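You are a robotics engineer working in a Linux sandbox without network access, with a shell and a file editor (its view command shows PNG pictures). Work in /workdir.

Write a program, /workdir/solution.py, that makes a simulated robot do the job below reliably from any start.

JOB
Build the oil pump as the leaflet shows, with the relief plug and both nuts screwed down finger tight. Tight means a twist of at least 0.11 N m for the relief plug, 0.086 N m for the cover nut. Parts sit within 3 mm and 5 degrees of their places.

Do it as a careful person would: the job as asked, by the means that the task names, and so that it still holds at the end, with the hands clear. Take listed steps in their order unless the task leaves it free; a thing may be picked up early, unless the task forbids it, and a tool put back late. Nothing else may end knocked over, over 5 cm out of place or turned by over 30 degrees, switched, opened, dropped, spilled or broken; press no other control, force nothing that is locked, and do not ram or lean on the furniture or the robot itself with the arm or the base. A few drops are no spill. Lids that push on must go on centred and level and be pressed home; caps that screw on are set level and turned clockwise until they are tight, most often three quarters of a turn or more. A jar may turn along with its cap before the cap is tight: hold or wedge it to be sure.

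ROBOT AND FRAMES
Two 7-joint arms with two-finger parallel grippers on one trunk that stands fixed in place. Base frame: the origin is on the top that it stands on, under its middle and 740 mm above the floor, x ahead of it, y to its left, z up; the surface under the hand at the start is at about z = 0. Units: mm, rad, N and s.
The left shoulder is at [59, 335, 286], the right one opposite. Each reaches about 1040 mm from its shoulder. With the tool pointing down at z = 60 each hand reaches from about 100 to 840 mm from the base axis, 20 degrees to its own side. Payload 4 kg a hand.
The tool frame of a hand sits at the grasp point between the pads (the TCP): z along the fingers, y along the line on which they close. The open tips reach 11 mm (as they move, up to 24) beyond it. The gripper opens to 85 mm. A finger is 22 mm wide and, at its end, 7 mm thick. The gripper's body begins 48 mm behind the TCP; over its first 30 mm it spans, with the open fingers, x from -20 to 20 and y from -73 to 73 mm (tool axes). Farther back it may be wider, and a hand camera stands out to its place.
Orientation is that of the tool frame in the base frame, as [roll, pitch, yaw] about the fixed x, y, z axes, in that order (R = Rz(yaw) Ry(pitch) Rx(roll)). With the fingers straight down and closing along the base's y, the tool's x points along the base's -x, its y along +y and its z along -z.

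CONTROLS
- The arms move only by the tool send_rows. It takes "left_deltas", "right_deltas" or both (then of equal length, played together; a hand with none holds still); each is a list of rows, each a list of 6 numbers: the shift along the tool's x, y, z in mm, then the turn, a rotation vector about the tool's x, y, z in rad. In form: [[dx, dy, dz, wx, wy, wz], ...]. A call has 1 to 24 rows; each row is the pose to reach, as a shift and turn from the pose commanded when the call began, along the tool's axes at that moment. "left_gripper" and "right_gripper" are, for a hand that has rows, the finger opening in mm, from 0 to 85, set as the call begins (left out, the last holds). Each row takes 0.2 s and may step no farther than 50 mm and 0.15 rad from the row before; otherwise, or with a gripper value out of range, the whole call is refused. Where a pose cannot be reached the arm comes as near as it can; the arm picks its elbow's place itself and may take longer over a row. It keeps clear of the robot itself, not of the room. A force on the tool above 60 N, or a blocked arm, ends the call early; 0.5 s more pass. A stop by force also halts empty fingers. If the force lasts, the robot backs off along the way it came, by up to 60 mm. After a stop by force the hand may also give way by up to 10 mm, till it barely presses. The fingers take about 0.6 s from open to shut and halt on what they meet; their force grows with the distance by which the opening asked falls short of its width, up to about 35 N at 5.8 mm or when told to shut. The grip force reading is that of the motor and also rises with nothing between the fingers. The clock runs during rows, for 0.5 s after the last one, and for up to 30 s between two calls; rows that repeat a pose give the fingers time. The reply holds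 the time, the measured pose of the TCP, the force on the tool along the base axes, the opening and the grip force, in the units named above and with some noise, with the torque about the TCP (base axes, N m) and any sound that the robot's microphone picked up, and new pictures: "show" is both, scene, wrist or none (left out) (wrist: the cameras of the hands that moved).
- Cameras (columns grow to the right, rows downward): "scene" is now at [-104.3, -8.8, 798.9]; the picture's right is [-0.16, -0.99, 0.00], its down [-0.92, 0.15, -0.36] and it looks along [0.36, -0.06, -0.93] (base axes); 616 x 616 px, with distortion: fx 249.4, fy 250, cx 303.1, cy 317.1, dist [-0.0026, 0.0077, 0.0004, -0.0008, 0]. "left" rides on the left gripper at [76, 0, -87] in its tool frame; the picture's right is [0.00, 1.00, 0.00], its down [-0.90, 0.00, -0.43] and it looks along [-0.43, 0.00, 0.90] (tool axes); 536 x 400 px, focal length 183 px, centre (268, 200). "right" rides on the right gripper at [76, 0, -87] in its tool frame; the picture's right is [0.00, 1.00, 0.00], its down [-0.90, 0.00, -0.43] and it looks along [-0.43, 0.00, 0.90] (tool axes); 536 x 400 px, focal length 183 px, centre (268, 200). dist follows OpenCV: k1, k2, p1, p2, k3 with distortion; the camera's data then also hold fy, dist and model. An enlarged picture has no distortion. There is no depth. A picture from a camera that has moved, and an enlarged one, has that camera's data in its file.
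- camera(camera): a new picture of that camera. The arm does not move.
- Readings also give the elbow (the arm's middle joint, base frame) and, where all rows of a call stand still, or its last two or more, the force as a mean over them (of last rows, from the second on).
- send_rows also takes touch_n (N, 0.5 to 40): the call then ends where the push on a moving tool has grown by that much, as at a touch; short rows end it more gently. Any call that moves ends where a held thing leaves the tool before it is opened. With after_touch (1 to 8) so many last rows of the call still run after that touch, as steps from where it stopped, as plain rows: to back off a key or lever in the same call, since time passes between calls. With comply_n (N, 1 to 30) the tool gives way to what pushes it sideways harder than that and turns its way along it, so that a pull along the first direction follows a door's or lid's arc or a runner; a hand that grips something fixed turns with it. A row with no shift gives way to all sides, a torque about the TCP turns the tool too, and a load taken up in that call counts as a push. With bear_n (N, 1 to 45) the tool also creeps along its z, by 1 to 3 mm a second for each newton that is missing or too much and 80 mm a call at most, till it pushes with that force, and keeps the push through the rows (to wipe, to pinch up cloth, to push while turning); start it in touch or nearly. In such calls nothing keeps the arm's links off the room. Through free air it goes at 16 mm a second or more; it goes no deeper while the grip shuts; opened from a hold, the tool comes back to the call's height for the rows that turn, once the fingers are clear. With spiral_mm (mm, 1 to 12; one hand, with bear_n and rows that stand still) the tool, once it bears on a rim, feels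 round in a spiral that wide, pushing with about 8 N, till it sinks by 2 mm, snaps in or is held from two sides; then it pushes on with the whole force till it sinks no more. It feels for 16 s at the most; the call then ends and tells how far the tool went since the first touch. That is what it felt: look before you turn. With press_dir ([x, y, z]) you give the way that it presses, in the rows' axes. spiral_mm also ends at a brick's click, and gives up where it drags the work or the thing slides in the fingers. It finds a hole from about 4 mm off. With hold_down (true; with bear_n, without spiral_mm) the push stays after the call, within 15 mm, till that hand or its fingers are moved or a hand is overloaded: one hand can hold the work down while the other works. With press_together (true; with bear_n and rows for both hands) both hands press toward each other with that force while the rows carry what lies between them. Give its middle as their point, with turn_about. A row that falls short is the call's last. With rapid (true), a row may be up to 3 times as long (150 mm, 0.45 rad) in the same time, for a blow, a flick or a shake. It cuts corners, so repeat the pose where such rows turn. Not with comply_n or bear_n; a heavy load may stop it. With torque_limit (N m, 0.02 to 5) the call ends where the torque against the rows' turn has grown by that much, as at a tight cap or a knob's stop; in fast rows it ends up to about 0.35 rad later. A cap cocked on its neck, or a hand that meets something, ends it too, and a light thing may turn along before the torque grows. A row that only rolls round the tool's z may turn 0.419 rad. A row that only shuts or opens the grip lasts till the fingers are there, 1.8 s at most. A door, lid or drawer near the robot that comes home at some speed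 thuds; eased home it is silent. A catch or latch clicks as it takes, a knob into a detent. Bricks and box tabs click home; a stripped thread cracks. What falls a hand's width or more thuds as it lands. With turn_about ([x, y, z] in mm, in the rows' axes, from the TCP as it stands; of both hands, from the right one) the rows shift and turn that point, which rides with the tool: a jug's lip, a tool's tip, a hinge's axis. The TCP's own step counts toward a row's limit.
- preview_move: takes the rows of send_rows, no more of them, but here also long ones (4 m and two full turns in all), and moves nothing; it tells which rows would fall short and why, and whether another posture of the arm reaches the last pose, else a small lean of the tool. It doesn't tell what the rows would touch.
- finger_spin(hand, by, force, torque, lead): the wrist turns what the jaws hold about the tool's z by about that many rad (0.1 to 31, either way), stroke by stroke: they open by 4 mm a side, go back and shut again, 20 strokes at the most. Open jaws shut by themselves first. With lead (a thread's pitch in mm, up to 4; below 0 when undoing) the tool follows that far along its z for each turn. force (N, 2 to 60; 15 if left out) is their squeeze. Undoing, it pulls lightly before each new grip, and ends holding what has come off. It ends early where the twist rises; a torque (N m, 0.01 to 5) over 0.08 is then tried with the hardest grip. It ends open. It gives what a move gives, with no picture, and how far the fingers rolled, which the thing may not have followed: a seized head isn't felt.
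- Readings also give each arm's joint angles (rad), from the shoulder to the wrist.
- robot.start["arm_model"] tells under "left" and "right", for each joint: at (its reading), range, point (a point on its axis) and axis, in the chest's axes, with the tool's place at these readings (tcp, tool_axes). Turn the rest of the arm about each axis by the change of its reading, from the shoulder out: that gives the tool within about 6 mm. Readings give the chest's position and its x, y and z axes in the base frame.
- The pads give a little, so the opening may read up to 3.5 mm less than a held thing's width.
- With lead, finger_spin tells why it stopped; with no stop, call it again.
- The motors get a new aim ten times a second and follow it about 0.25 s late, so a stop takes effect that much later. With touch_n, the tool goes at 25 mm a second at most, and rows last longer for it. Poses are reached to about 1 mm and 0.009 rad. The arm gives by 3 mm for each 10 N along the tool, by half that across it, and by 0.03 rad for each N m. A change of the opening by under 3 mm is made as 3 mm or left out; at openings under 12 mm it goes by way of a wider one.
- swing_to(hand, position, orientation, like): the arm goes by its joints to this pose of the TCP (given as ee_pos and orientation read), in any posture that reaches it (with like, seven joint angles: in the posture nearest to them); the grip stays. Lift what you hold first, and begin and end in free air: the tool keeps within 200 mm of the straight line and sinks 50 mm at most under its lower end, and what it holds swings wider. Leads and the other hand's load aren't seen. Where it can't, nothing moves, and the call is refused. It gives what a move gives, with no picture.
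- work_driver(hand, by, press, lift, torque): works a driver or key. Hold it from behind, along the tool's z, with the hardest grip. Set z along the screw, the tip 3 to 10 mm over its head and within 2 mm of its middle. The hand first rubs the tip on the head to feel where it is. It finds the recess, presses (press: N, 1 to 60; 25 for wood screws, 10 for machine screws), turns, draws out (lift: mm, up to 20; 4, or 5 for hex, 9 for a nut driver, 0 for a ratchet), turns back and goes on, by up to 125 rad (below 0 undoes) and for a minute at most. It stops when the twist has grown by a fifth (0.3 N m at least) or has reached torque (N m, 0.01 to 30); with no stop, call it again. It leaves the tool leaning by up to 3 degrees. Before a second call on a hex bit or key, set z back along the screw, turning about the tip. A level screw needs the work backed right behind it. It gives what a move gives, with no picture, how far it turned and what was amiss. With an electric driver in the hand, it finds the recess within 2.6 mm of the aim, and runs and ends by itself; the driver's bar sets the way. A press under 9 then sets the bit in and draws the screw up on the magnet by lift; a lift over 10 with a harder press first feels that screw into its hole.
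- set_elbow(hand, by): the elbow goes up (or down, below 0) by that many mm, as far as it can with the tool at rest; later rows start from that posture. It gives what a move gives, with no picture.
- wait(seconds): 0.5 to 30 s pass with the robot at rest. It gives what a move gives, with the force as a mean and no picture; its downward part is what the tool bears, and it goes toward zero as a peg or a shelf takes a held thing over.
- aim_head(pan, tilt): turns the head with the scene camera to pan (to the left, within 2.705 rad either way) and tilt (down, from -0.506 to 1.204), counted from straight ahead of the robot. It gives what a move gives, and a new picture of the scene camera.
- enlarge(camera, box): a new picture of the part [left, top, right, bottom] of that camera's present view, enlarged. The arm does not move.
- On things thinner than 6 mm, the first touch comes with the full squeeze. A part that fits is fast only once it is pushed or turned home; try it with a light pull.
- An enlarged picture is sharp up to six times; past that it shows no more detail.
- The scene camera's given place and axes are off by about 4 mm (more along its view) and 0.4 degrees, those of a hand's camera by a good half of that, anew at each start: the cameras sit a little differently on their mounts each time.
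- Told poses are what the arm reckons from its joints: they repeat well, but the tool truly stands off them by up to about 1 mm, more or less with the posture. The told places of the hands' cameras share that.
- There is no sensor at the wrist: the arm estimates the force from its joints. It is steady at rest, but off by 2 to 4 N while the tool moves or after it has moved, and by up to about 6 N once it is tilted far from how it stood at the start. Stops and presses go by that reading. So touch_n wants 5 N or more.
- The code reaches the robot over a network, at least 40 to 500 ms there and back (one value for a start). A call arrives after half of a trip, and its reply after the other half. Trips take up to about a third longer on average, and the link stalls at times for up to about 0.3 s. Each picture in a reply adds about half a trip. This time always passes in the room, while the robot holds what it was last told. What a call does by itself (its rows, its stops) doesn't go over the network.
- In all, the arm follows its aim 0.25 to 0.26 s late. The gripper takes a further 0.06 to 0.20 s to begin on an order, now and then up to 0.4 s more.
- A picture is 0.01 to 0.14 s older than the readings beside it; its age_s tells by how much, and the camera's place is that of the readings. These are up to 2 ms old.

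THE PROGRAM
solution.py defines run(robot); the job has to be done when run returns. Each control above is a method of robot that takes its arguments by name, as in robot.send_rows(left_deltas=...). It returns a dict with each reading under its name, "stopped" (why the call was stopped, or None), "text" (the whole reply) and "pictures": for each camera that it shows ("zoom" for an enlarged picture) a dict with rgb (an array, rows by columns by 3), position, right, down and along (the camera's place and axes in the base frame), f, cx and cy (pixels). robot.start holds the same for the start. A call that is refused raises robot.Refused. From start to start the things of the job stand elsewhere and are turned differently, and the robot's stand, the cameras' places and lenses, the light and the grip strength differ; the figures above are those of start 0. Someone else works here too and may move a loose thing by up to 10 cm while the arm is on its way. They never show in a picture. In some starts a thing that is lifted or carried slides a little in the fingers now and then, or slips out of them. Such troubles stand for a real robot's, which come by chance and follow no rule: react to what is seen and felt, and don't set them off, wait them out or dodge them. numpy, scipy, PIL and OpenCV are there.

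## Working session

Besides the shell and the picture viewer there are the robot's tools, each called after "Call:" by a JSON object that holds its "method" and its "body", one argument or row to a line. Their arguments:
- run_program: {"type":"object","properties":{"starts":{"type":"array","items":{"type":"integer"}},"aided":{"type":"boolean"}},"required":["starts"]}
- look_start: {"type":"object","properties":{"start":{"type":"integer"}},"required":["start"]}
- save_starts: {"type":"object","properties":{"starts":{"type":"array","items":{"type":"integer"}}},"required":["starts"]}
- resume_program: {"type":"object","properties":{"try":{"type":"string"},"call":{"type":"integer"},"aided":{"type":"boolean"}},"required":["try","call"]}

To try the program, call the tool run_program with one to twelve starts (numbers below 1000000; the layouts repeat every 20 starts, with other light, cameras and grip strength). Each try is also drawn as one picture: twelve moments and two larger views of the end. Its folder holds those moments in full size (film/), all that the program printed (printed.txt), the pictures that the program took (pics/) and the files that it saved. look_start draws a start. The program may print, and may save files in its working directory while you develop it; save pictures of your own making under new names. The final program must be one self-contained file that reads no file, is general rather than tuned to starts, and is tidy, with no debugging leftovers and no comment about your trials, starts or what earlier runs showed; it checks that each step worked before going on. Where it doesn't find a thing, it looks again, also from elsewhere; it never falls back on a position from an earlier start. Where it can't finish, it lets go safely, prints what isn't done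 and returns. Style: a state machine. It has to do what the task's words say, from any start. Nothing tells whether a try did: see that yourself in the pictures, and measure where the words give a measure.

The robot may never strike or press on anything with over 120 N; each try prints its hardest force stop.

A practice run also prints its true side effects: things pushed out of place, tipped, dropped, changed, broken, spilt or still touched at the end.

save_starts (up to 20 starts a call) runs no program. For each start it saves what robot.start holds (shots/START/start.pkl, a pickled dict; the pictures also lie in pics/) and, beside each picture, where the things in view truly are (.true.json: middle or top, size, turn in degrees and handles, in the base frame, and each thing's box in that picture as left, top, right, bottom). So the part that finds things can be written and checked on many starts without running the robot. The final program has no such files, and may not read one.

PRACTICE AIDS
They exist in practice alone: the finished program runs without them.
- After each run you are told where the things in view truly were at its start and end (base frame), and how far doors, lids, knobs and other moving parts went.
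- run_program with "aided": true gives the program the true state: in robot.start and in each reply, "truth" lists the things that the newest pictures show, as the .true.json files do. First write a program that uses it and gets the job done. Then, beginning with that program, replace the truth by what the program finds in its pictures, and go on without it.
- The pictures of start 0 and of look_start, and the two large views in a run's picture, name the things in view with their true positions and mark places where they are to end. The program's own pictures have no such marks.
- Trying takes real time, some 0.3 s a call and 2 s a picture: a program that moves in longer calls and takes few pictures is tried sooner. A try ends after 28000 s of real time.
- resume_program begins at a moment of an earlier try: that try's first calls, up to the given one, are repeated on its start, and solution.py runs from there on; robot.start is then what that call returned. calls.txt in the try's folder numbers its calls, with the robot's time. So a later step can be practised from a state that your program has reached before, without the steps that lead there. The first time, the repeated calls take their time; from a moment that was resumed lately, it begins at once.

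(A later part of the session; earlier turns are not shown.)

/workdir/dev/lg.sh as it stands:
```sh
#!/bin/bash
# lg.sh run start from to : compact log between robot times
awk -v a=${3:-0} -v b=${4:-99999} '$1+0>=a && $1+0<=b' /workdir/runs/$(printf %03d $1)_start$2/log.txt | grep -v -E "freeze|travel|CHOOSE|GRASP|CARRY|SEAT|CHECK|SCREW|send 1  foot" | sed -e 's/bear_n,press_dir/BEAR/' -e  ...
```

Call:
{"method": "run_program", "body": {
  "starts": [226,229,225,235,220,221,224,227,228,232,237,239]
}}

```text
start 226: the program ran to its end; ended at 1274 s after 408 calls; force stops 0; side effects: none; picture: runs/052_start226/film.png
truly, at the start (base frame, mm): drive gear middle [330.0, 391.0, 43.0], turned -71.0 degrees; idler gear middle [395.0, 358.0, 13.0], turned 90.0 degrees; relief plunger middle [124.0, 72.0, 10.0], turned -37.0 degrees; relief spring middle [107.0, 186.0, 16.0], turned -52.0 degrees; pump cover middle [387.0, 232.0, 14.0], turned -61.0 degrees; relief plug middle [273.0, -147.0, 11.0], turned 70.0 degrees; cover nut middle [157.0, -210.0, 6.0], turned -74.0 degrees; leaflet middle [430.0, -88.0, 133.0], turned -83.0 degrees; oil filter middle [580.0, 530.0, 55.0], turned -90.0 degrees; engine oil bottle middle [570.0, 650.0, 112.0], turned -82.0 degrees; relief valve holder middle [167.0, -68.0, 11.0], turned -83.0 degrees; pump gear holder middle [195.0, 345.0, 13.0], turned -90.0 degrees
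truly, at the end (base frame, mm): drive gear middle [200.0, 147.0, 61.0], turned -132.0 degrees; idler gear middle [200.0, 113.0, 45.0], turned 42.0 degrees; pump cover middle [200.0, 130.0, 71.0], turned -90.0 degrees; relief plug middle [266.0, 130.0, 82.0], turned 92.0 degrees; cover nut middle [224.0, 78.0, 71.0], turned -54.0 degrees; cover nut middle [176.0, 182.0, 71.0], turned -130.0 degrees
Trouble: the fingers did not close on the relief plunger
The pump is built.
clock 1274 views 94 real 1526

start 229: the program ran to its end; ended at 1524 s after 507 calls; force stops 0; side effects: none; picture: runs/052_start229/film.png
truly, at the start (base frame, mm): drive gear middle [334.0, 230.0, 43.0], turned 134.0 degrees; idler gear middle [380.0, 400.0, 13.0], turned -82.0 degrees; relief plunger middle [76.0, 44.0, 10.0], turned -158.0 degrees; relief spring middle [315.0, 120.0, 16.0], turned 11.0 degrees; pump cover middle [351.0, 531.0, 14.0], turned 111.0 degrees; relief plug middle [266.0, 176.0, 23.0], turned 68.0 degrees; cover nut middle [100.0, 199.0, 8.0], turned 114.0 degrees; cover nut middle [284.0, -79.0, 6.0], turned -172.0 degrees; leaflet middle [496.0, 120.0, 133.0], turned -93.0 degrees; oil filter middle [580.0, 630.0, 55.0], turned -90.0 degrees; engine oil bottle middle [570.0, 750.0, 112.0], turned -82.0 degrees; relief valve holder middle [195.0, 15.0, 11.0], turned -90.0 degrees; pump gear holder middle [195.0, 445.0, 13.0], turned -90.0 degrees
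truly, at the end (base frame, mm): drive gear middle [200.0, 247.0, 61.0], turned 153.0 degrees; idler gear middle [200.0, 213.0, 45.0], turned -135.0 degrees; relief spring middle [266.0, 230.0, 54.0], turned 32.0 degrees; pump cover middle [200.0, 230.0, 71.0], turned -90.0 degrees; relief plug middle [266.0, 230.0, 82.0], turned 76.0 degrees; cover nut middle [176.0, 282.0, 71.0], turned 93.0 degrees; cover nut middle [224.0, 178.0, 71.0], turned -160.0 degrees; pump gear holder middle [195.0, 445.0, 13.0], turned -90.0 degrees
Trouble: there is no way to take the cover nut as it lies
Trouble: there is no way to take the cover nut as it lies
Trouble: there is no way to take the cover nut as it lies
Trouble: there is no way to take the cover nut as it lies
The pump is built.
clock 1524 views 114 real 1838

start 225: the program ran to its end; ended at 1315 s after 461 calls; force stops 0; side effects: none; picture: runs/052_start225/film.png
truly, at the start (base frame, mm): drive gear middle [194.0, 212.0, 43.0], turned 122.0 degrees; idler gear middle [449.0, 31.0, 13.0], turned -117.0 degrees; relief plunger middle [175.0, -175.0, 10.0], turned -55.0 degrees; relief spring middle [228.0, 107.0, 6.0], turned 89.0 degrees; pump cover middle [570.0, 285.0, 14.0], turned 57.0 degrees; relief plug middle [218.0, 5.0, 11.0], turned -88.0 degrees; cover nut middle [295.0, -52.0, 18.0], turned 135.0 degrees; cover nut middle [361.0, -70.0, 8.0], turned -8.0 degrees; pump gear holder middle [295.0, 245.0, 13.0], turned -90.0 degrees; leaflet middle [610.0, -99.0, 133.0], turned -92.0 degrees; relief valve holder middle [295.0, -185.0, 11.0], turned -90.0 degrees; oil filter middle [680.0, 430.0, 55.0], turned -90.0 degrees
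truly, at the end (base frame, mm): drive gear middle [300.0, 47.0, 61.0], turned 109.0 degrees; idler gear middle [300.0, 13.0, 45.0], turned -54.0 degrees; relief plunger middle [366.0, 30.0, 28.0], turned 0.0 degrees; relief spring middle [366.0, 30.0, 54.0], turned -95.0 degrees; pump cover middle [299.0, 30.0, 71.0], turned -90.0 degrees; relief plug middle [366.0, 30.0, 82.0], turned -73.0 degrees; cover nut middle [324.0, -22.0, 71.0], turned 140.0 degrees; cover nut middle [276.0, 82.0, 71.0], turned -13.0 degrees
The pump is built.
clock 1315 views 104 real 1529

start 235: the program ran to its end; ended at 1478 s after 543 calls; force stops 0; side effects: none; picture: runs/052_start235/film.png
truly, at the start (base frame, mm): drive gear middle [348.0, 113.0, 55.0], turned 140.0 degrees; idler gear middle [193.0, 271.0, 13.0], turned -149.0 degrees; relief plunger middle [214.0, 15.0, 10.0], turned -145.0 degrees; relief spring middle [273.0, -27.0, 28.0], turned -60.0 degrees; pump cover middle [544.0, 296.0, 14.0], turned 162.0 degrees; relief plug middle [508.0, -169.0, 11.0], turned -99.0 degrees; cover nut middle [437.0, -226.0, 18.0], turned 86.0 degrees; cover nut middle [360.0, 5.0, 18.0], turned 161.0 degrees; leaflet middle [627.0, -119.0, 133.0], turned -90.0 degrees; pump gear holder middle [295.0, 245.0, 13.0], turned -90.0 degrees; relief valve holder middle [408.0, -216.0, 11.0], turned -69.0 degrees; oil filter middle [680.0, 430.0, 55.0], turned -90.0 degrees
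truly, at the end (base frame, mm): drive gear middle [300.0, 47.0, 61.0], turned 123.0 degrees; idler gear middle [300.0, 13.0, 45.0], turned -177.0 degrees; relief plunger middle [366.0, 30.0, 28.0], turned -121.0 degrees; relief spring middle [366.0, 31.0, 54.0], turned -63.0 degrees; pump cover middle [300.0, 30.0, 71.0], turned -90.0 degrees; relief plug middle [366.0, 30.0, 82.0], turned -59.0 degrees; cover nut middle [276.0, 82.0, 71.0], turned 48.0 degrees; cover nut middle [324.0, -22.0, 71.0], turned 156.0 degrees
Trouble: the right hand was stopped on its way: stopped in row 15 (right hand): the held thing left the tool; the commanded pose is now the measured one
Trouble: there is no way to take the cover nut as it lies
Trouble: there is no way to take the cover nut as it lies
The pump is built.
clock 1478 views 126 real 1741

start 220: the program ran to its end; ended at 1078 s after 336 calls; force stops 0; side effects: none; picture: runs/052_start220/film.png
truly, at the start (base frame, mm): drive gear middle [188.0, 187.0, 43.0], turned -170.0 degrees; idler gear middle [290.0, 37.0, 13.0], turned 164.0 degrees; relief plunger middle [183.0, -181.0, 10.0], turned -166.0 degrees; relief spring middle [440.0, -20.0, 16.0], turned 156.0 degrees; pump cover middle [540.0, 78.0, 14.0], turned 136.0 degrees; relief plug middle [375.0, -215.0, 11.0], turned -99.0 degrees; cover nut middle [165.0, 30.0, 6.0], turned -73.0 degrees; cover nut middle [376.0, -382.0, 6.0], turned -76.0 degrees; leaflet middle [581.0, -255.0, 133.0], turned -89.0 degrees; relief valve holder middle [295.0, -285.0, 11.0], turned -90.0 degrees; pump gear holder middle [272.0, 141.0, 13.0], turned -77.0 degrees; oil filter middle [680.0, 330.0, 55.0], turned -90.0 degrees; engine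 oil bottle middle [670.0, 450.0, 112.0], turned -82.0 degrees
truly, at the end (base frame, mm): drive gear middle [300.0, -53.0, 61.0], turned 166.0 degrees; idler gear middle [300.0, -87.0, 45.0], turned 141.0 degrees; relief plunger middle [366.0, -70.0, 28.0], turned -130.0 degrees; relief spring middle [366.0, -70.0, 54.0], turned 161.0 degrees; pump cover middle [299.0, -70.0, 71.0], turned -90.0 degrees; relief plug middle [366.0, -70.0, 82.0], turned -89.0 degrees; cover nut middle [324.0, -122.0, 71.0], turned -68.0 degrees; cover nut middle [276.0, -18.0, 71.0], turned -40.0 degrees
The pump is built.
clock 1078 views 75 real 1293

start 221: the program ran to its end; ended at 1172 s after 369 calls; force stops 0; side effects: none; picture: runs/052_start221/film.png
truly, at the start (base frame, mm): drive gear middle [188.0, 139.0, 43.0], turned -167.0 degrees; idler gear middle [257.0, 270.0, 13.0], turned 82.0 degrees; relief plunger middle [193.0, -364.0, 10.0], turned 67.0 degrees; relief spring middle [230.0, -210.0, 16.0], turned 49.0 degrees; pump cover middle [427.0, 234.0, 14.0], turned -90.0 degrees; relief plug middle [413.0, -75.0, 11.0], turned 134.0 degrees; cover nut middle [321.0, -270.0, 16.0], turned -61.0 degrees; cover nut middle [389.0, -209.0, 6.0], turned 160.0 degrees; leaflet middle [610.0, -227.0, 133.0], turned -93.0 degrees; relief valve holder middle [326.0, -330.0, 11.0], turned -95.0 degrees; brake cleaner can middle [680.0, -600.0, 108.0], turned -70.0 degrees; pump gear holder middle [295.0, 145.0, 13.0], turned -90.0 degrees; oil filter middle [680.0, 330.0, 55.0], turned -90.0 degrees
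truly, at the end (base frame, mm): drive gear middle [300.0, -53.0, 61.0], turned 165.0 degrees; idler gear middle [300.0, -87.0, 45.0], turned 67.0 degrees; relief spring middle [366.0, -70.0, 54.0], turned 62.0 degrees; pump cover middle [300.0, -69.0, 71.0], turned -90.0 degrees; relief plug middle [366.0, -70.0, 82.0], turned 137.0 degrees; cover nut middle [276.0, -18.0, 71.0], turned -55.0 degrees; cover nut middle [324.0, -122.0, 71.0], turned 155.0 degrees
The pump is built.
clock 1172 views 87 real 1386

start 224: the program ran to its end; ended at 1674 s after 579 calls; force stops 0; side effects: none; picture: runs/052_start224/film.png
truly, at the start (base frame, mm): drive gear middle [448.0, -99.0, 43.0], turned 0.0 degrees; idler gear middle [275.0, 331.0, 19.0], turned 156.0 degrees; relief plunger middle [184.0, 101.0, 10.0], turned 138.0 degrees; relief spring middle [345.0, -283.0, 16.0], turned -109.0 degrees; pump cover middle [523.0, 270.0, 14.0], turned -96.0 degrees; relief plug middle [396.0, -89.0, 11.0], turned -35.0 degrees; cover nut middle [289.0, -216.0, 16.0], turned -145.0 degrees; cover nut middle [321.0, 100.0, 18.0], turned -167.0 degrees; leaflet middle [599.0, -117.0, 133.0], turned -90.0 degrees; pump gear holder middle [304.0, 252.0, 13.0], turned -120.0 degrees; oil filter middle [680.0, 430.0, 55.0], turned -90.0 degrees; relief valve holder middle [241.0, -192.0, 11.0], turned -90.0 degrees; engine oil bottle middle [670.0, 550.0, 112.0], turned -82.0 degrees
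truly, at the end (base frame, mm): drive gear middle [300.0, 47.0, 61.0], turned 0.0 degrees; idler gear middle [300.0, 13.0, 45.0], turned 126.0 degrees; pump cover middle [300.0, 30.0, 71.0], turned -91.0 degrees; relief plug middle [366.0, 30.0, 82.0], turned -119.0 degrees; cover nut middle [324.0, -22.0, 71.0], turned -173.0 degrees; cover nut middle [276.0, 82.0, 71.0], turned 171.0 degrees
Trouble: the right hand was stopped on its way: stopped in row 8 (right hand): the held thing left the tool; the commanded pose is now the measured one
Trouble: the relief plug is not in its seat
Trouble: there is no way to take the relief plug as it lies
Trouble: there is no way to take the relief plug as it lies
Trouble: there is no way to take the relief plug as it lies
Trouble: the right hand was stopped on its way: stopped in row 10 (right hand): the held thing left the tool; the commanded pose is now the measured one
The pump is built.
clock 1674 views 132 real 1889

start 227: the program ran to its end; ended at 1439 s after 497 calls; force stops 0; side effects: none; picture: runs/052_start227/film.png
truly, at the start (base frame, mm): drive gear middle [217.0, 110.0, 43.0], turned 5.0 degrees; idler gear middle [362.0, 189.0, 25.0], turned -113.0 degrees; relief plunger middle [449.0, 215.0, 10.0], turned -114.0 degrees; relief spring middle [150.0, 231.0, 16.0], turned 38.0 degrees; pump cover middle [541.0, 350.0, 14.0], turned -178.0 degrees; relief plug middle [217.0, 46.0, 11.0], turned 148.0 degrees; cover nut middle [232.0, -195.0, 6.0], turned 147.0 degrees; cover nut middle [398.0, -4.0, 6.0], turned -141.0 degrees; oil filter middle [680.0, 530.0, 55.0], turned -90.0 degrees; leaflet middle [587.0, -80.0, 133.0], turned -82.0 degrees; pump gear holder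 middle [295.0, 345.0, 13.0], turned -90.0 degrees; relief valve holder middle [295.0, -85.0, 11.0], turned -90.0 degrees; engine oil bottle middle [670.0, 650.0, 112.0], turned -82.0 degrees
truly, at the end (base frame, mm): drive gear middle [300.0, 147.0, 61.0], turned 0.0 degrees; idler gear middle [300.0, 112.0, 45.0], turned -89.0 degrees; relief plunger middle [366.0, 130.0, 28.0], turned -82.0 degrees; pump cover middle [300.0, 130.0, 71.0], turned -90.0 degrees; relief plug middle [366.0, 130.0, 82.0], turned -180.0 degrees; cover nut middle [276.0, 182.0, 71.0], turned 109.0 degrees; cover nut middle [324.0, 78.0, 71.0], turned -145.0 degrees
Trouble: the right hand was stopped on its way: stopped in row 8 (right hand): the held thing left the tool; the commanded pose is now the measured one
Trouble: the left hand was stopped on its way: stopped in row 8 (left hand): the held thing left the tool; the commanded pose is now the measured one
Trouble: the left hand was stopped on its way: stopped in row 7 (left hand): the held thing left the tool; the commanded pose is now the measured one
Trouble: there is no way to take the cover nut as it lies
The pump is built.
clock 1439 views 105 real 1675

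start 228: the program ran to its end; ended at 1090 s after 355 calls; force stops 0; side effects: none; picture: runs/052_start228/film.png
truly, at the start (base frame, mm): drive gear middle [172.0, 167.0, 43.0], turned 22.0 degrees; idler gear middle [241.0, 344.0, 23.0], turned 3.0 degrees; relief plunger middle [431.0, 46.0, 10.0], turned -13.0 degrees; relief spring middle [247.0, 145.0, 16.0], turned 69.0 degrees; pump cover middle [558.0, 194.0, 14.0], turned -154.0 degrees; relief plug middle [297.0, -290.0, 11.0], turned 95.0 degrees; cover nut middle [402.0, -276.0, 6.0], turned -126.0 degrees; cover nut middle [385.0, -225.0, 6.0], turned -75.0 degrees; leaflet middle [605.0, -199.0, 133.0], turned -95.0 degrees; relief valve holder middle [295.0, -185.0, 11.0], turned -90.0 degrees; oil filter middle [680.0, 430.0, 55.0], turned -90.0 degrees; engine oil bottle middle [670.0, 550.0, 112.0], turned -82.0 degrees; pump gear holder middle [213.0, 270.0, 13.0], turned -69.0 degrees
truly, at the end (base frame, mm): drive gear middle [300.0, 47.0, 61.0], turned 1.0 degrees; idler gear middle [300.0, 13.0, 45.0], turned -18.0 degrees; relief plunger middle [366.0, 30.0, 28.0], turned 5.0 degrees; relief spring middle [366.0, 29.0, 54.0], turned 55.0 degrees; pump cover middle [300.0, 30.0, 71.0], turned -90.0 degrees; relief plug middle [366.0, 30.0, 82.0], turned -163.0 degrees; cover nut middle [276.0, 82.0, 71.0], turned -86.0 degrees; cover nut middle [324.0, -22.0, 71.0], turned -85.0 degrees
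The pump is built.
clock 1090 views 82 real 1337

start 232: the program ran to its end; ended at 1181 s after 379 calls; force stops 0; side effects: none; picture: runs/052_start232/film.png
truly, at the start (base frame, mm): drive gear middle [184.0, 423.0, 43.0], turned 47.0 degrees; idler gear middle [474.0, 201.0, 13.0], turned 158.0 degrees; relief plunger middle [391.0, -201.0, 10.0], turned -116.0 degrees; relief spring middle [428.0, 30.0, 16.0], turned 164.0 degrees; pump cover middle [486.0, 366.0, 14.0], turned 158.0 degrees; relief plug middle [318.0, -188.0, 11.0], turned -68.0 degrees; cover nut middle [203.0, -149.0, 6.0], turned 102.0 degrees; cover nut middle [182.0, -45.0, 6.0], turned -123.0 degrees; pump gear holder middle [297.0, 370.0, 13.0], turned -57.0 degrees; leaflet middle [561.0, -88.0, 133.0], turned -88.0 degrees; oil filter middle [680.0, 530.0, 55.0], turned -90.0 degrees; engine oil bottle middle [670.0, 650.0, 112.0], turned -82.0 degrees; relief valve holder middle [298.0, -87.0, 11.0], turned -93.0 degrees
truly, at the end (base frame, mm): drive gear middle [300.0, 147.0, 61.0], turned 22.0 degrees; idler gear middle [300.0, 113.0, 45.0], turned 32.0 degrees; relief spring middle [366.0, 130.0, 54.0], turned 161.0 degrees; pump cover middle [301.0, 129.0, 71.0], turned -90.0 degrees; relief plug middle [366.0, 130.0, 82.0], turned -44.0 degrees; cover nut middle [324.0, 78.0, 71.0], turned 126.0 degrees; cover nut middle [276.0, 182.0, 71.0], turned -86.0 degrees
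Trouble: the idler gear is not where it was
The pump is built.
clock 1181 views 85 real 1460

start 237: the program ran to its end; ended at 1351 s after 474 calls; force stops 0; side effects: none; picture: runs/052_start237/film.png
truly, at the start (base frame, mm): drive gear middle [169.0, 140.0, 43.0], turned -29.0 degrees; idler gear middle [288.0, 480.0, 13.0], turned 42.0 degrees; relief plunger middle [448.0, 70.0, 10.0], turned 119.0 degrees; relief spring middle [439.0, -94.0, 16.0], turned -53.0 degrees; pump cover middle [489.0, 374.0, 14.0], turned 42.0 degrees; relief plug middle [460.0, 147.0, 11.0], turned 45.0 degrees; cover nut middle [226.0, -199.0, 6.0], turned 54.0 degrees; cover nut middle [359.0, 199.0, 18.0], turned 157.0 degrees; leaflet middle [604.0, -15.0, 133.0], turned -92.0 degrees; relief valve holder middle [295.0, -85.0, 11.0], turned -90.0 degrees; oil filter middle [680.0, 530.0, 55.0], turned -90.0 degrees; pump gear holder middle [295.0, 345.0, 13.0], turned -90.0 degrees; engine oil bottle middle [670.0, 650.0, 112.0], turned -82.0 degrees
truly, at the end (base frame, mm): drive gear middle [300.0, 147.0, 61.0], turned -37.0 degrees; idler gear middle [300.0, 113.0, 45.0], turned -19.0 degrees; relief plunger middle [366.0, 130.0, 28.0], turned 118.0 degrees; relief spring middle [367.0, 130.0, 54.0], turned -21.0 degrees; pump cover middle [299.0, 130.0, 71.0], turned -90.0 degrees; relief plug middle [366.0, 130.0, 82.0], turned -30.0 degrees; cover nut middle [324.0, 78.0, 71.0], turned 80.0 degrees; cover nut middle [276.0, 182.0, 71.0], turned 150.0 degrees
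Trouble: the left hand was stopped on its way: stopped in row 4 (left hand): the held thing left the tool; the commanded pose is now the measured one
Trouble: the relief plug is not in its seat
Trouble: the left hand was stopped on its way: stopped in row 11 (left hand): the held thing left the tool; the commanded pose is now the measured one
Trouble: the left hand was stopped on its way: stopped in row 10 (left hand): the held thing left the tool; the commanded pose is now the measured one
The pump is built.
clock 1351 views 108 real 1582

start 239: the program ran to its end; ended at 1199 s after 403 calls; force stops 0; side effects: none; picture: runs/052_start239/film.png
truly, at the start (base frame, mm): drive gear middle [299.0, 281.0, 43.0], turned -134.0 degrees; idler gear middle [115.0, 188.0, 23.0], turned -39.0 degrees; relief plunger middle [403.0, -323.0, 10.0], turned -171.0 degrees; relief spring middle [463.0, 9.0, 16.0], turned -10.0 degrees; pump cover middle [460.0, 183.0, 14.0], turned 103.0 degrees; relief plug middle [342.0, -20.0, 23.0], turned -177.0 degrees; cover nut middle [426.0, -209.0, 6.0], turned 23.0 degrees; cover nut middle [191.0, -98.0, 6.0], turned 25.0 degrees; leaflet middle [609.0, -224.0, 133.0], turned -93.0 degrees; relief valve holder middle [295.0, -285.0, 11.0], turned -90.0 degrees; oil filter middle [680.0, 330.0, 55.0], turned -90.0 degrees; pump gear holder middle [159.0, 132.0, 13.0], turned -78.0 degrees; engine oil bottle middle [670.0, 450.0, 112.0], turned -82.0 degrees
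truly, at the end (base frame, mm): drive gear middle [300.0, -53.0, 61.0], turned -158.0 degrees; relief plunger middle [366.0, -70.0, 28.0], turned -107.0 degrees; relief spring middle [366.0, -71.0, 54.0], turned 7.0 degrees; pump cover middle [300.0, -70.0, 71.0], turned -91.0 degrees; relief plug middle [366.0, -70.0, 82.0], turned 107.0 degrees; cover nut middle [324.0, -122.0, 71.0], turned 33.0 degrees; cover nut middle [276.0, -18.0, 71.0], turned 32.0 degrees
The pump is built.
clock 1199 views 82 real 1450
```

```bash
cd /workdir; for s in 229 235 227 224; do echo == $s; grep -n -E "Trouble|DRAG|plan |recogn|found" runs/052_start$s/log.txt | cut -c1-220 | tail -32; done
```

```text
== 229
64: 288.7   plan left seat gear [334.13 230.27  43.  ] t0 lean 15.00 w 12 26.00 tips 42.53
85: 341.7   plan left seat gear [380.09 400.34  12.5 ] t0 lean 15.00 w 38.40 52.40 tips 14.97
106: 376.0   plan left STAGE plunger [76.03 44.5  10.  ] t0 lean 30.00 w 14 28.00 tips 4.57
124: 425.1   plan left seat plunger [ 220.07 -160.07   10.  ] t0 lean 0.00 w 14 28.00 tips 14.50
145: 453.9   plan left seat spring [315.37 120.23  16.  ] t0 lean 0.00 w 13 27.00 tips 20.00
166: 487.9   plan left STAGE plug [266.27 176.16  22.4 ] t0 lean 15.00 w 22 36.00 tips 5.52
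184: 537.5   plan left seat plug [ 219.62 -160.57   10.4 ] t0 lean 0.00 w 22 36.00 tips 10.60
219: 712.5   plan left seat cover [350.85 531.7   14.  ] t0 lean 15.00 w 26 40.00 tips 10.32
244: 761.0   plan right seat nut [284.31 -78.67   6.  ] t0 lean 0.00 w 13.10 27.10 tips 3.35
279: 999.5   plan right seat nut [284.64 -78.78   5.92] t0 lean 0.20 w 13.10 27.10 tips 3.35
280: 999.5 DRAG cover nut right
282:1008.9    travel right DRAG [185. 200. 211.] [ 91. 189.  89.] [ 1.56  0.65 -0.13  1.79  0.58  0.59  0.24] [ 69. -76. 622.] off 27
294:1041.0   plan right seat nut [284.64 -78.78   5.92] t0 lean 0.20 w 13.10 27.10 tips 3.35
295:1041.0 DRAG cover nut right
297:1047.5    travel right DRAG [130. 213. 136.] [ 99. 178.  88.] [ 1.22  0.63 -0.24  1.85 -0.11  0.45 -0.77] [ 151. -100.  626.] off 44
306:1075.9   plan right seat nut [284.64 -78.78   5.92] t0 lean 0.20 w 13.10 27.10 tips 3.35
307:1075.9 DRAG cover nut right
310:1090.2    travel right DRAG [ 60. 155. 143.] [102. 172.  87.] [ 1.21  0.62 -0.23  1.87 -0.14  0.43 -0.74] [ 152. -104.  628.] off 43
319:1118.3   plan right seat nut [284.64 -78.78   5.92] t0 lean 0.20 w 13.10 27.10 tips 3.35
320:1118.3 DRAG cover nut right
322:1128.5    travel right DRAG [ 63. 150. 144.] [ 86. 181.  88.] [ 1.24  0.97 -0.87  1.45  0.96  1.34  2.12] [180.  -6. 526.] off 165
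337:1180.8   plan right STAGE nut [ 75.82 116.28   7.57] t100 lean 10.47 w 16.80 30.80 tips -1.50
355:1218.8   plan right seat nut [335.58 -34.31   6.  ] t0 lean 0.00 w 13.10 27.10 tips 3.35
== 235
70: 314.8   plan left seat gear [347.97 113.58  55.  ] t0 lean 0.00 w 12 26.00 tips 42.00
91: 355.1   plan right seat gear [193.13 271.24  12.5 ] t0 lean 0.00 w 38.40 52.40 tips 15.00
115: 409.9   plan right seat plunger [214.01  15.45  10.  ] t0 lean 0.00 w 14 28.00 tips 14.50
136: 437.0   plan right seat spring [272.85 -26.21  28.  ] t0 lean 0.00 w 13 27.00 tips 21.50
157: 468.1   plan left STAGE plug [ 508.03 -168.24   10.4 ] t180 lean 45.00 w 22 36.00 tips 2.79
179: 524.2   plan left STAGE plug [466.62 203.02  11.08] t90 lean 45.39 w 25.40 39.40 tips 4.91
197: 560.0   plan left seat plug [460.3  201.13  10.4 ] t0 lean 0.00 w 22 36.00 tips 10.60
228: 716.9   plan left seat cover [544.12 296.61  14.  ] t0 lean 0.00 w 26 40.00 tips 11.50
250: 753.6   plan right STAGE nut [ 437.8  -226.4    17.56] t101 lean 10.70 w 16.80 21.80 tips -1.50
262: 789.6 TROUBLE carry Trouble('the right hand was stopped on its way: stopped in row 15 (right hand): the held thing left the tool; the commanded pose is now the measured one')
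274: 823.9   plan right STAGE nut [ 437.71 -226.48   17.44] t101 lean 10.74 w 16.80 21.80 tips -1.50
275: 823.9 DRAG cover nut right
277: 839.5    travel right DRAG [ 463. -167.  147.] [386. -28.  84.] [ 0.62  0.85  0.46  1.7  -0.96  1.32 -2.  ] [ 324. -150.  560.] off 87
286: 872.9   plan right seat nut [384.42 -18.73  18.  ] t0 lean 0.00 w 13.10 18.10 tips 3.35
320:1095.5   plan right seat nut [384.04 -18.76  17.95] t0 lean 0.17 w 13.10 18.10 tips 3.35
321:1095.5 DRAG cover nut right
323:1100.9    travel right DRAG [324.  23. 211.] [ 489. -117.   88.] [ 0.33  0.85 -0.45  1.45  0.54  1.22  1.93] [ 359. -234.  566.] off 84
338:1153.0   plan right STAGE nut [ 490.54 -192.92    7.67] t101 lean 41.43 w 16.80 21.80 tips -11.34
357:1200.1   plan right STAGE nut [459.83 198.17   7.56] t100 lean 10.47 w 16.80 30.80 tips -1.50
375:1246.2   plan right seat nut [453.17 200.3    6.  ] t0 lean 0.00 w 13.10 27.10 tips 3.35
== 227
59: 283.7   plan right seat gear [217.31 110.09  43.  ] t0 lean 0.00 w 12 26.00 tips 42.00
83: 329.0   plan right seat gear [362.42 189.28  24.5 ] t0 lean 0.00 w 38.40 52.40 tips 15.00
104: 372.7   plan right seat plunger [449.8  215.78  10.  ] t0 lean 0.00 w 14 28.00 tips 14.50
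131: 417.0   plan right seat spring [150.36 231.39  16.  ] t0 lean 0.00 w 13 27.00 tips 20.00
137: 417.0   plan right seat spring [150.36 231.39  16.  ] t0 lean 0.00 w 13 27.00 tips 20.00
145: 437.3 TROUBLE carry Trouble('the right hand was stopped on its way: stopped in row 8 (right hand): the held thing left the tool; the commanded pose is now the measured one')
157: 477.2   plan left STAGE spring [216.59 209.9    6.42] t89 lean 14.31 w 13 27.00 tips 8.63
165: 498.0 TROUBLE carry Trouble('the left hand was stopped on its way: stopped in row 8 (left hand): the held thing left the tool; the commanded pose is now the measured one')
177: 530.6   plan left STAGE spring [293.92 232.55   6.24] t90 lean 45.04 w 13 22.00 tips 9.99
196: 568.9   plan left seat spring [540.48 246.12  16.  ] t0 lean 0.00 w 13 27.00 tips 20.00
217: 599.2   plan left seat plug [217.18  46.09  10.4 ] t0 lean 0.00 w 22 36.00 tips 10.60
248: 761.1   plan left seat cover [541.73 350.19  14.  ] t0 lean 0.00 w 26 40.00 tips 11.50
269: 801.4   plan left seat nut [ 231.8  -194.83    6.  ] t0 lean 0.00 w 13.10 27.10 tips 3.35
277: 817.7 TROUBLE carry Trouble('the left hand was stopped on its way: stopped in row 7 (left hand): the held thing left the tool; the commanded pose is now the measured one')
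289: 864.4   plan right seat nut [398.28  -3.86   6.  ] t0 lean 0.00 w 13.10 27.10 tips 3.35
323:1095.9   plan right seat nut [398.03  -3.93   5.95] t0 lean 0.11 w 13.10 27.10 tips 3.35
324:1095.9 DRAG cover nut right
325:1102.3    travel right DRAG [324. 123. 211.] [ 220. -560.  430.] [ 0.05 -0.16  0.85  1.56  0.12  1.69  1.7 ] [  -1. -341.  702.] off 57
328:1116.5    travel left DRAG [220. 560. 430.] [ 254. -143.   98.] [ 0.96  0.91 -0.32  1.21  0.13  1.32  1.11] [253.  61. 546.] off 55
337:1147.1   plan left STAGE nut [ 252.31 -139.4    17.57] t101 lean 10.53 w 16.80 30.80 tips -1.50
355:1192.9   plan left seat nut [ 304.85 -238.03    6.  ] t0 lean 0.00 w 13.10 27.10 tips 3.35
== 224
62: 286.2   plan left seat gear [449.23 -98.79  43.  ] t0 lean 0.00 w 12 26.00 tips 42.00
83: 331.6   plan right seat gear [275.48 331.68  19.36] t23 lean 12.75 w 38.40 52.40 tips 14.97
107: 386.6   plan right seat plunger [184.82 100.91  10.  ] t0 lean 0.00 w 14 28.00 tips 14.50
128: 417.2   plan right seat spring [ 345.75 -282.53   16.  ] t0 lean 0.00 w 13 27.00 tips 20.00
149: 449.5   plan right seat plug [396.89 -88.63  10.4 ] t0 lean 0.00 w 22 36.00 tips 10.60
157: 463.3 TROUBLE carry Trouble('the right hand was stopped on its way: stopped in row 8 (right hand): the held thing left the tool; the commanded pose is now the measured one')
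166: 483.4 TROUBLE check Trouble('the relief plug is not in its seat')
178: 522.3   plan right seat plug [396.98 -88.33  10.14] t0 lean 0.40 w 22 36.00 tips 10.60
179: 522.3 DRAG relief plug left
180: 542.5    travel left DRAG [334.  -1. 147.] [219. 560. 429.] [-0.61 -0.09  0.31  1.55  0.03  1.67  1.83] [ 26. 313. 705.] off 14
183: 559.3    travel right DRAG [ 222. -560.  430.] [388. -35.  94.] [ 0.54  0.69  0.39  2.05 -1.26  1.03 -2.07] [ 295. -197.  608.] off 70
198: 624.6   plan right seat plug [396.98 -88.33  10.14] t0 lean 0.40 w 22 36.00 tips 10.60
199: 624.6 DRAG relief plug right
203: 650.6    travel right DRAG [335.   6. 147.] [389. -35.  95.] [ 0.55  0.69  0.41  2.05 -1.26  1.03 -2.07] [ 293. -194.  609.] off 73
212: 691.8   plan right seat plug [396.98 -88.33  10.14] t0 lean 0.40 w 22 36.00 tips 10.60
213: 691.8 DRAG relief plug right
216: 710.5    travel right DRAG [430. -20. 158.] [391. -35.  95.] [ 0.6   0.71  0.48  2.05 -1.28  1.08 -2.05] [ 292. -180.  603.] off 88
225: 747.5   plan right STAGE plug [380.51   6.29  23.23] t90 lean 1.66 w 16 30.00 tips -13.65
233: 772.1 TROUBLE carry Trouble('the right hand was stopped on its way: stopped in row 10 (right hand): the held thing left the tool; the commanded pose is now the measured one')
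245: 813.7   plan right STAGE plug [378.36 -91.13  10.4 ] t180 lean 30.00 w 16 30.00 tips -2.92
264: 870.1   plan right STAGE plug [ 413.87 -247.48   11.06] t90 lean 44.93 w 25.40 39.40 tips 2.43
282: 912.3   plan right seat plug [ 380.54 -200.95   10.4 ] t0 lean 0.00 w 22 36.00 tips 10.60
312:1070.1   plan left seat cover [523.91 270.5   14.  ] t0 lean 0.00 w 26 40.00 tips 10.00
336:1121.2   plan left STAGE nut [ 289.56 -215.57   16.  ] t0 lean 0.00 w 16.80 30.80 tips 4.00
354:1167.3   plan left seat nut [ 380.33 -200.17    6.  ] t0 lean 0.00 w 13.10 27.10 tips 3.35
386:1397.8   plan left STAGE nut [321.66 100.41  18.  ] t0 lean 15.00 w 13.10 27.10 tips 3.52
404:1436.1   plan left seat nut [421.06 201.8    6.  ] t0 lean 0.00 w 13.10 27.10 tips 3.35
```

```bash
cd /workdir && for d in runs/047_start169 runs/048_start189 runs/051_start209; do echo == $d; grep -E "TROUBLE|DRAG cover|plan .*nut" $d/log.txt | cut -c1-200; done; dev/lg.sh 52 229 990 1225 200; ls runs/052_start229/*.z | tail -40
```

```text
== runs/047_start169
 632.8 TROUBLE carry Trouble('the left hand was stopped on its way: stopped in row 7 (left hand): the held thing left the tool; the commanded pose is now the measured one')
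 939.4   plan right seat nut [284.58 -79.66   6.  ] t0 lean 0.00 w 13.10 27.10 tips 3.35
1178.0   plan right seat nut [283.94 -78.48   5.93] t0 lean 0.22 w 13.10 27.10 tips 3.35
1178.0 DRAG cover nut right
1222.8   plan right seat nut [ 79.93 194.05   6.  ] t0 lean 0.00 w 13.10 27.10 tips 3.35
== runs/048_start189
 291.1 TROUBLE carry Trouble('the left hand was stopped on its way: stopped in row 4 (left hand): the held thing left the tool; the commanded pose is now the measured one')
 573.9 TROUBLE carry Trouble('the left hand was stopped on its way: stopped in row 8 (left hand): the held thing left the tool; the commanded pose is now the measured one')
 700.5 TROUBLE carry Trouble('the left hand was stopped on its way: stopped in row 17 (left hand): the held thing left the tool; the commanded pose is now the measured one')
 969.4   plan right seat nut [283.84 -78.55   6.  ] t0 lean 0.00 w 13.10 27.10 tips 3.35
1206.0   plan right seat nut [283.78 -78.81   5.89] t0 lean 0.24 w 13.10 27.10 tips 3.35
1206.0 DRAG cover nut right
1245.9   plan right seat nut [283.78 -78.81   5.89] t0 lean 0.24 w 13.10 27.10 tips 3.35
1245.9 DRAG cover nut right
1295.4   plan right seat nut [ 90.89 186.71   6.  ] t0 lean 0.00 w 13.10 27.10 tips 3.35
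== runs/051_start209
 806.4   plan right seat nut [283.88 -78.76   6.  ] t0 lean 0.00 w 13.10 27.10 tips 3.35
1045.0   plan right seat nut [283.48 -78.31   5.93] t0 lean 0.16 w 13.10 27.10 tips 3.35
1045.0 DRAG cover nut right
1090.2   plan right seat nut [283.48 -78.31   5.93] t0 lean 0.16 w 13.10 27.10 tips 3.35
1090.2 DRAG cover nut right
1126.3   plan right seat nut [283.48 -78.31   5.93] t0 lean 0.16 w 13.10 27.10 tips 3.35
1126.3 DRAG cover nut right
1166.4   plan right seat nut [283.48 -78.31   5.93] t0 lean 0.16 w 13.10 27.10 tips 3.35
1166.4 DRAG cover nut right
1210.1   plan right STAGE nut [ 87.81 165.68   7.51] t100 lean 10.16 w 16.80 30.80 tips -1.50
1253.2   plan right seat nut [294.39  43.07   6.  ] t0 lean 0.00 w 13.10 27.10 tips 3.35
 999.5 in seat 87 0.87 [-0.16 0.24 0.06] turn [-0.06 0.05 50.59] colour 1.00
 999.5 plan right seat nut [284.64 -78.78 5.92] t0 lean 0.20 w 13.10 27.10 tips 3.35
 999.5 DRAG cover nut right
1008.9 send 17 at [90.69 189.39 88.7 ] w 0.00 F [0.9 -2. -1.1] 
1011.8 send 8 touch_n at [100.49 198.79 45.4 ] w 0.00 F [1.7 -1.4 -1. ] 
1013.4 send 5 BEAR at [100.29 200.39 37.5 ] w 0.00 F [1.3 -3.5 10.3] 
1016.6 send 9 BEAR at [90.49 190.29 37.3 ] w 0.00 F [6.5 3.5 10. ] 
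1036.3 PREVIEW [90.66 189.64 144. ] right hand would fall short: row 16, 17 (row 16: the arm would meet the other arm; short by 1.0 mm and 0.07 rad; no clear posture reaches the last pose from here; i
1036.3 PREVIEW [90.66 189.64 144. ] right hand would fall short: row 19, 20 (row 19: the arm would meet the other arm; short by 2.0 mm and 0.07 rad; no clear posture reaches the last pose from here; i
1036.3 PREVIEW [90.66 189.64 144. ] right hand would fall short: row 19, 20 (row 19: the arm would meet the other arm; short by 3.0 mm and 0.07 rad; no clear posture reaches the last pose from here; i
1041.0 spot 89 nut [90.66 189.64 7.55] 2.00 -> nut [92.18 189.69 8.02] t95 0.70
1041.0 plan right seat nut [284.64 -78.78 5.92] t0 lean 0.20 w 13.10 27.10 tips 3.35
1041.0 DRAG cover nut right
1047.5 send 13 at [98.89 177.99 88. ] w 0.00 F [0.7 -1.7 -1.9] 
1050.3 send 8 touch_n at [92.19 188.59 44.7 ] w 0.00 F [0. -2.7 -0.7] 
1051.9 send 5 BEAR at [92.39 192.49 39.2 ] w 0.00 F [0.7 -1.4 9.8] 
1055.0 send 8 BEAR at [99.69 173.39 38.8 ] w 0.00 F [-3. -4.4 8.4] 
1075.9 spot 92 nut [99.18 177.56 8.02] 2.00 -> nut [95.31 184.68 7.53] t100 0.72
1075.9 plan right seat nut [284.64 -78.78 5.92] t0 lean 0.20 w 13.10 27.10 tips 3.35
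1075.9 DRAG cover nut right
1086.6 send 16 at [87.79 167.09 139.7 ] w 0.00 F [0.4 -1.6 -1.9] 
1090.2 send 15 at [101.69 172.49 87.2 ] w 0.00 F [-2. -1.6 -0.8] 
1093.1 send 8 touch_n at [95.09 184.59 44.1 ] w 0.00 F [-0.7 -0.2 -0.7] 
1094.7 send 5 BEAR at [92.99 187.59 38.3 ] w 0.00 F [-2.7 1.3 9.4] 
1097.7 send 8 BEAR at [104.19 167.69 39.1 ] w 0.00 F [-1.7 -2.3 7.7] 
1118.3 spot 95 nut [102.31 172.56 7.53] 2.00 -> nut [99.64 177.42 7.58] t101 0.71
1118.3 plan right seat nut [284.64 -78.78 5.92] t0 lean 0.20 w 13.10 27.10 tips 3.35
1118.3 DRAG cover nut right
1128.5 send 14 at [86.29 181.29 88.2 ] w 0.00 F [0.3 1.2 -1. ] 
1131.3 send 8 touch_n at [98.79 177.39 45.2 ] w 0.00 F [-3. -0.2 0.8] 
1133.0 send 5 BEAR at [98.29 177.69 25.5 ] w 0.00 F [-2.7 -1.6 0.1] 
1136.2 send 9 BEAR at [84.89 183.69 24.7 ] w 0.00 F [5.6 -2.8 9.2] 
1157.9 spot 98 nut [86.12 181.04 7.58] 2.00 -> None 
1166.5 spots 101 [('plung', 76, 117, 0.9)]
1180.8 spot 102 plunger [76.1 117.48 12. ] 0.89 -> nut [75.82 116.28 7.57] t100 0.66
1180.8 plan right STAGE nut [75.82 116.28 7.57] t100 lean 10.47 w 16.80 30.80 tips -1.50
1190.2 hover 105 0.77 [0.1 -0.06 -0.07] [-0.11 0.15 -0.27]
1193.3 send 8 touch_n at [84.79 116.19 27.1 ] w 30.80 F [-0.1 -1.4 -0.4] 
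1194.6 send 1 at [84.89 116.19 27.2 ] w 16.80 F [-0.2 -1.5 -0.4] 
1199.7 send 21 foot [267. 138.12 20. ] w 16.80 F [-1.6 0.9 -2.6] 
1199.7 SET_DOWN cover nut right
1199.7 in hand 106 0.80 0.79 shift [-0.21 -0.05 0.18] turn [-0.02 -0.2 -0.34]
1201.8 send 5 touch_n foot [266.97 138.27 4.96] w 16.80 F [-1.3 0.3 -2.5] 
1218.8 spot 107 nut [340. -40. 9.76] 2.00 -> nut [335.58 -34.31 6. ] t0 0.76
1218.8 plan right seat nut [335.58 -34.31 6. ] t0 lean 0.00 w 13.10 27.10 tips 3.35
runs/052_start229/s0263_find.z
runs/052_start229/s0271_seat.z
runs/052_start229/s0279_screw.z
runs/052_start229/s0285_check.z
runs/052_start229/s0298_choose.z
runs/052_start229/s0298_find.z
runs/052_start229/s0307_seat.z
runs/052_start229/s0315_check.z
runs/052_start229/s0322_choose.z
runs/052_start229/s0322_find.z
runs/052_start229/s0333_seat.z
runs/052_start229/s0341_screw.z
runs/052_start229/s0349_check.z
runs/052_start229/s0356_choose.z
runs/052_start229/s0356_drag.z
runs/052_start229/s0356_find.z
runs/052_start229/s0364_find.z
runs/052_start229/s0379_choose.z
runs/052_start229/s0379_drag.z
runs/052_start229/s0379_find.z
runs/052_start229/s0387_find.z
runs/052_start229/s0398_choose.z
runs/052_start229/s0398_drag.z
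runs/052_start229/s0398_find.z
runs/052_start229/s0407_find.z
runs/052_start229/s0418_choose.z
runs/052_start229/s0418_drag.z
runs/052_start229/s0418_find.z
runs/052_start229/s0426_find.z
runs/052_start229/s0437_find.z
runs/052_start229/s0440_find.z
runs/052_start229/s0450_choose.z
runs/052_start229/s0450_find.z
runs/052_start229/s0457_set_down.z
runs/052_start229/s0461_find.z
runs/052_start229/s0471_choose.z
runs/052_start229/s0471_find.z
runs/052_start229/s0478_seat.z
runs/052_start229/s0486_screw.z
runs/052_start229/s0495_check.z
```

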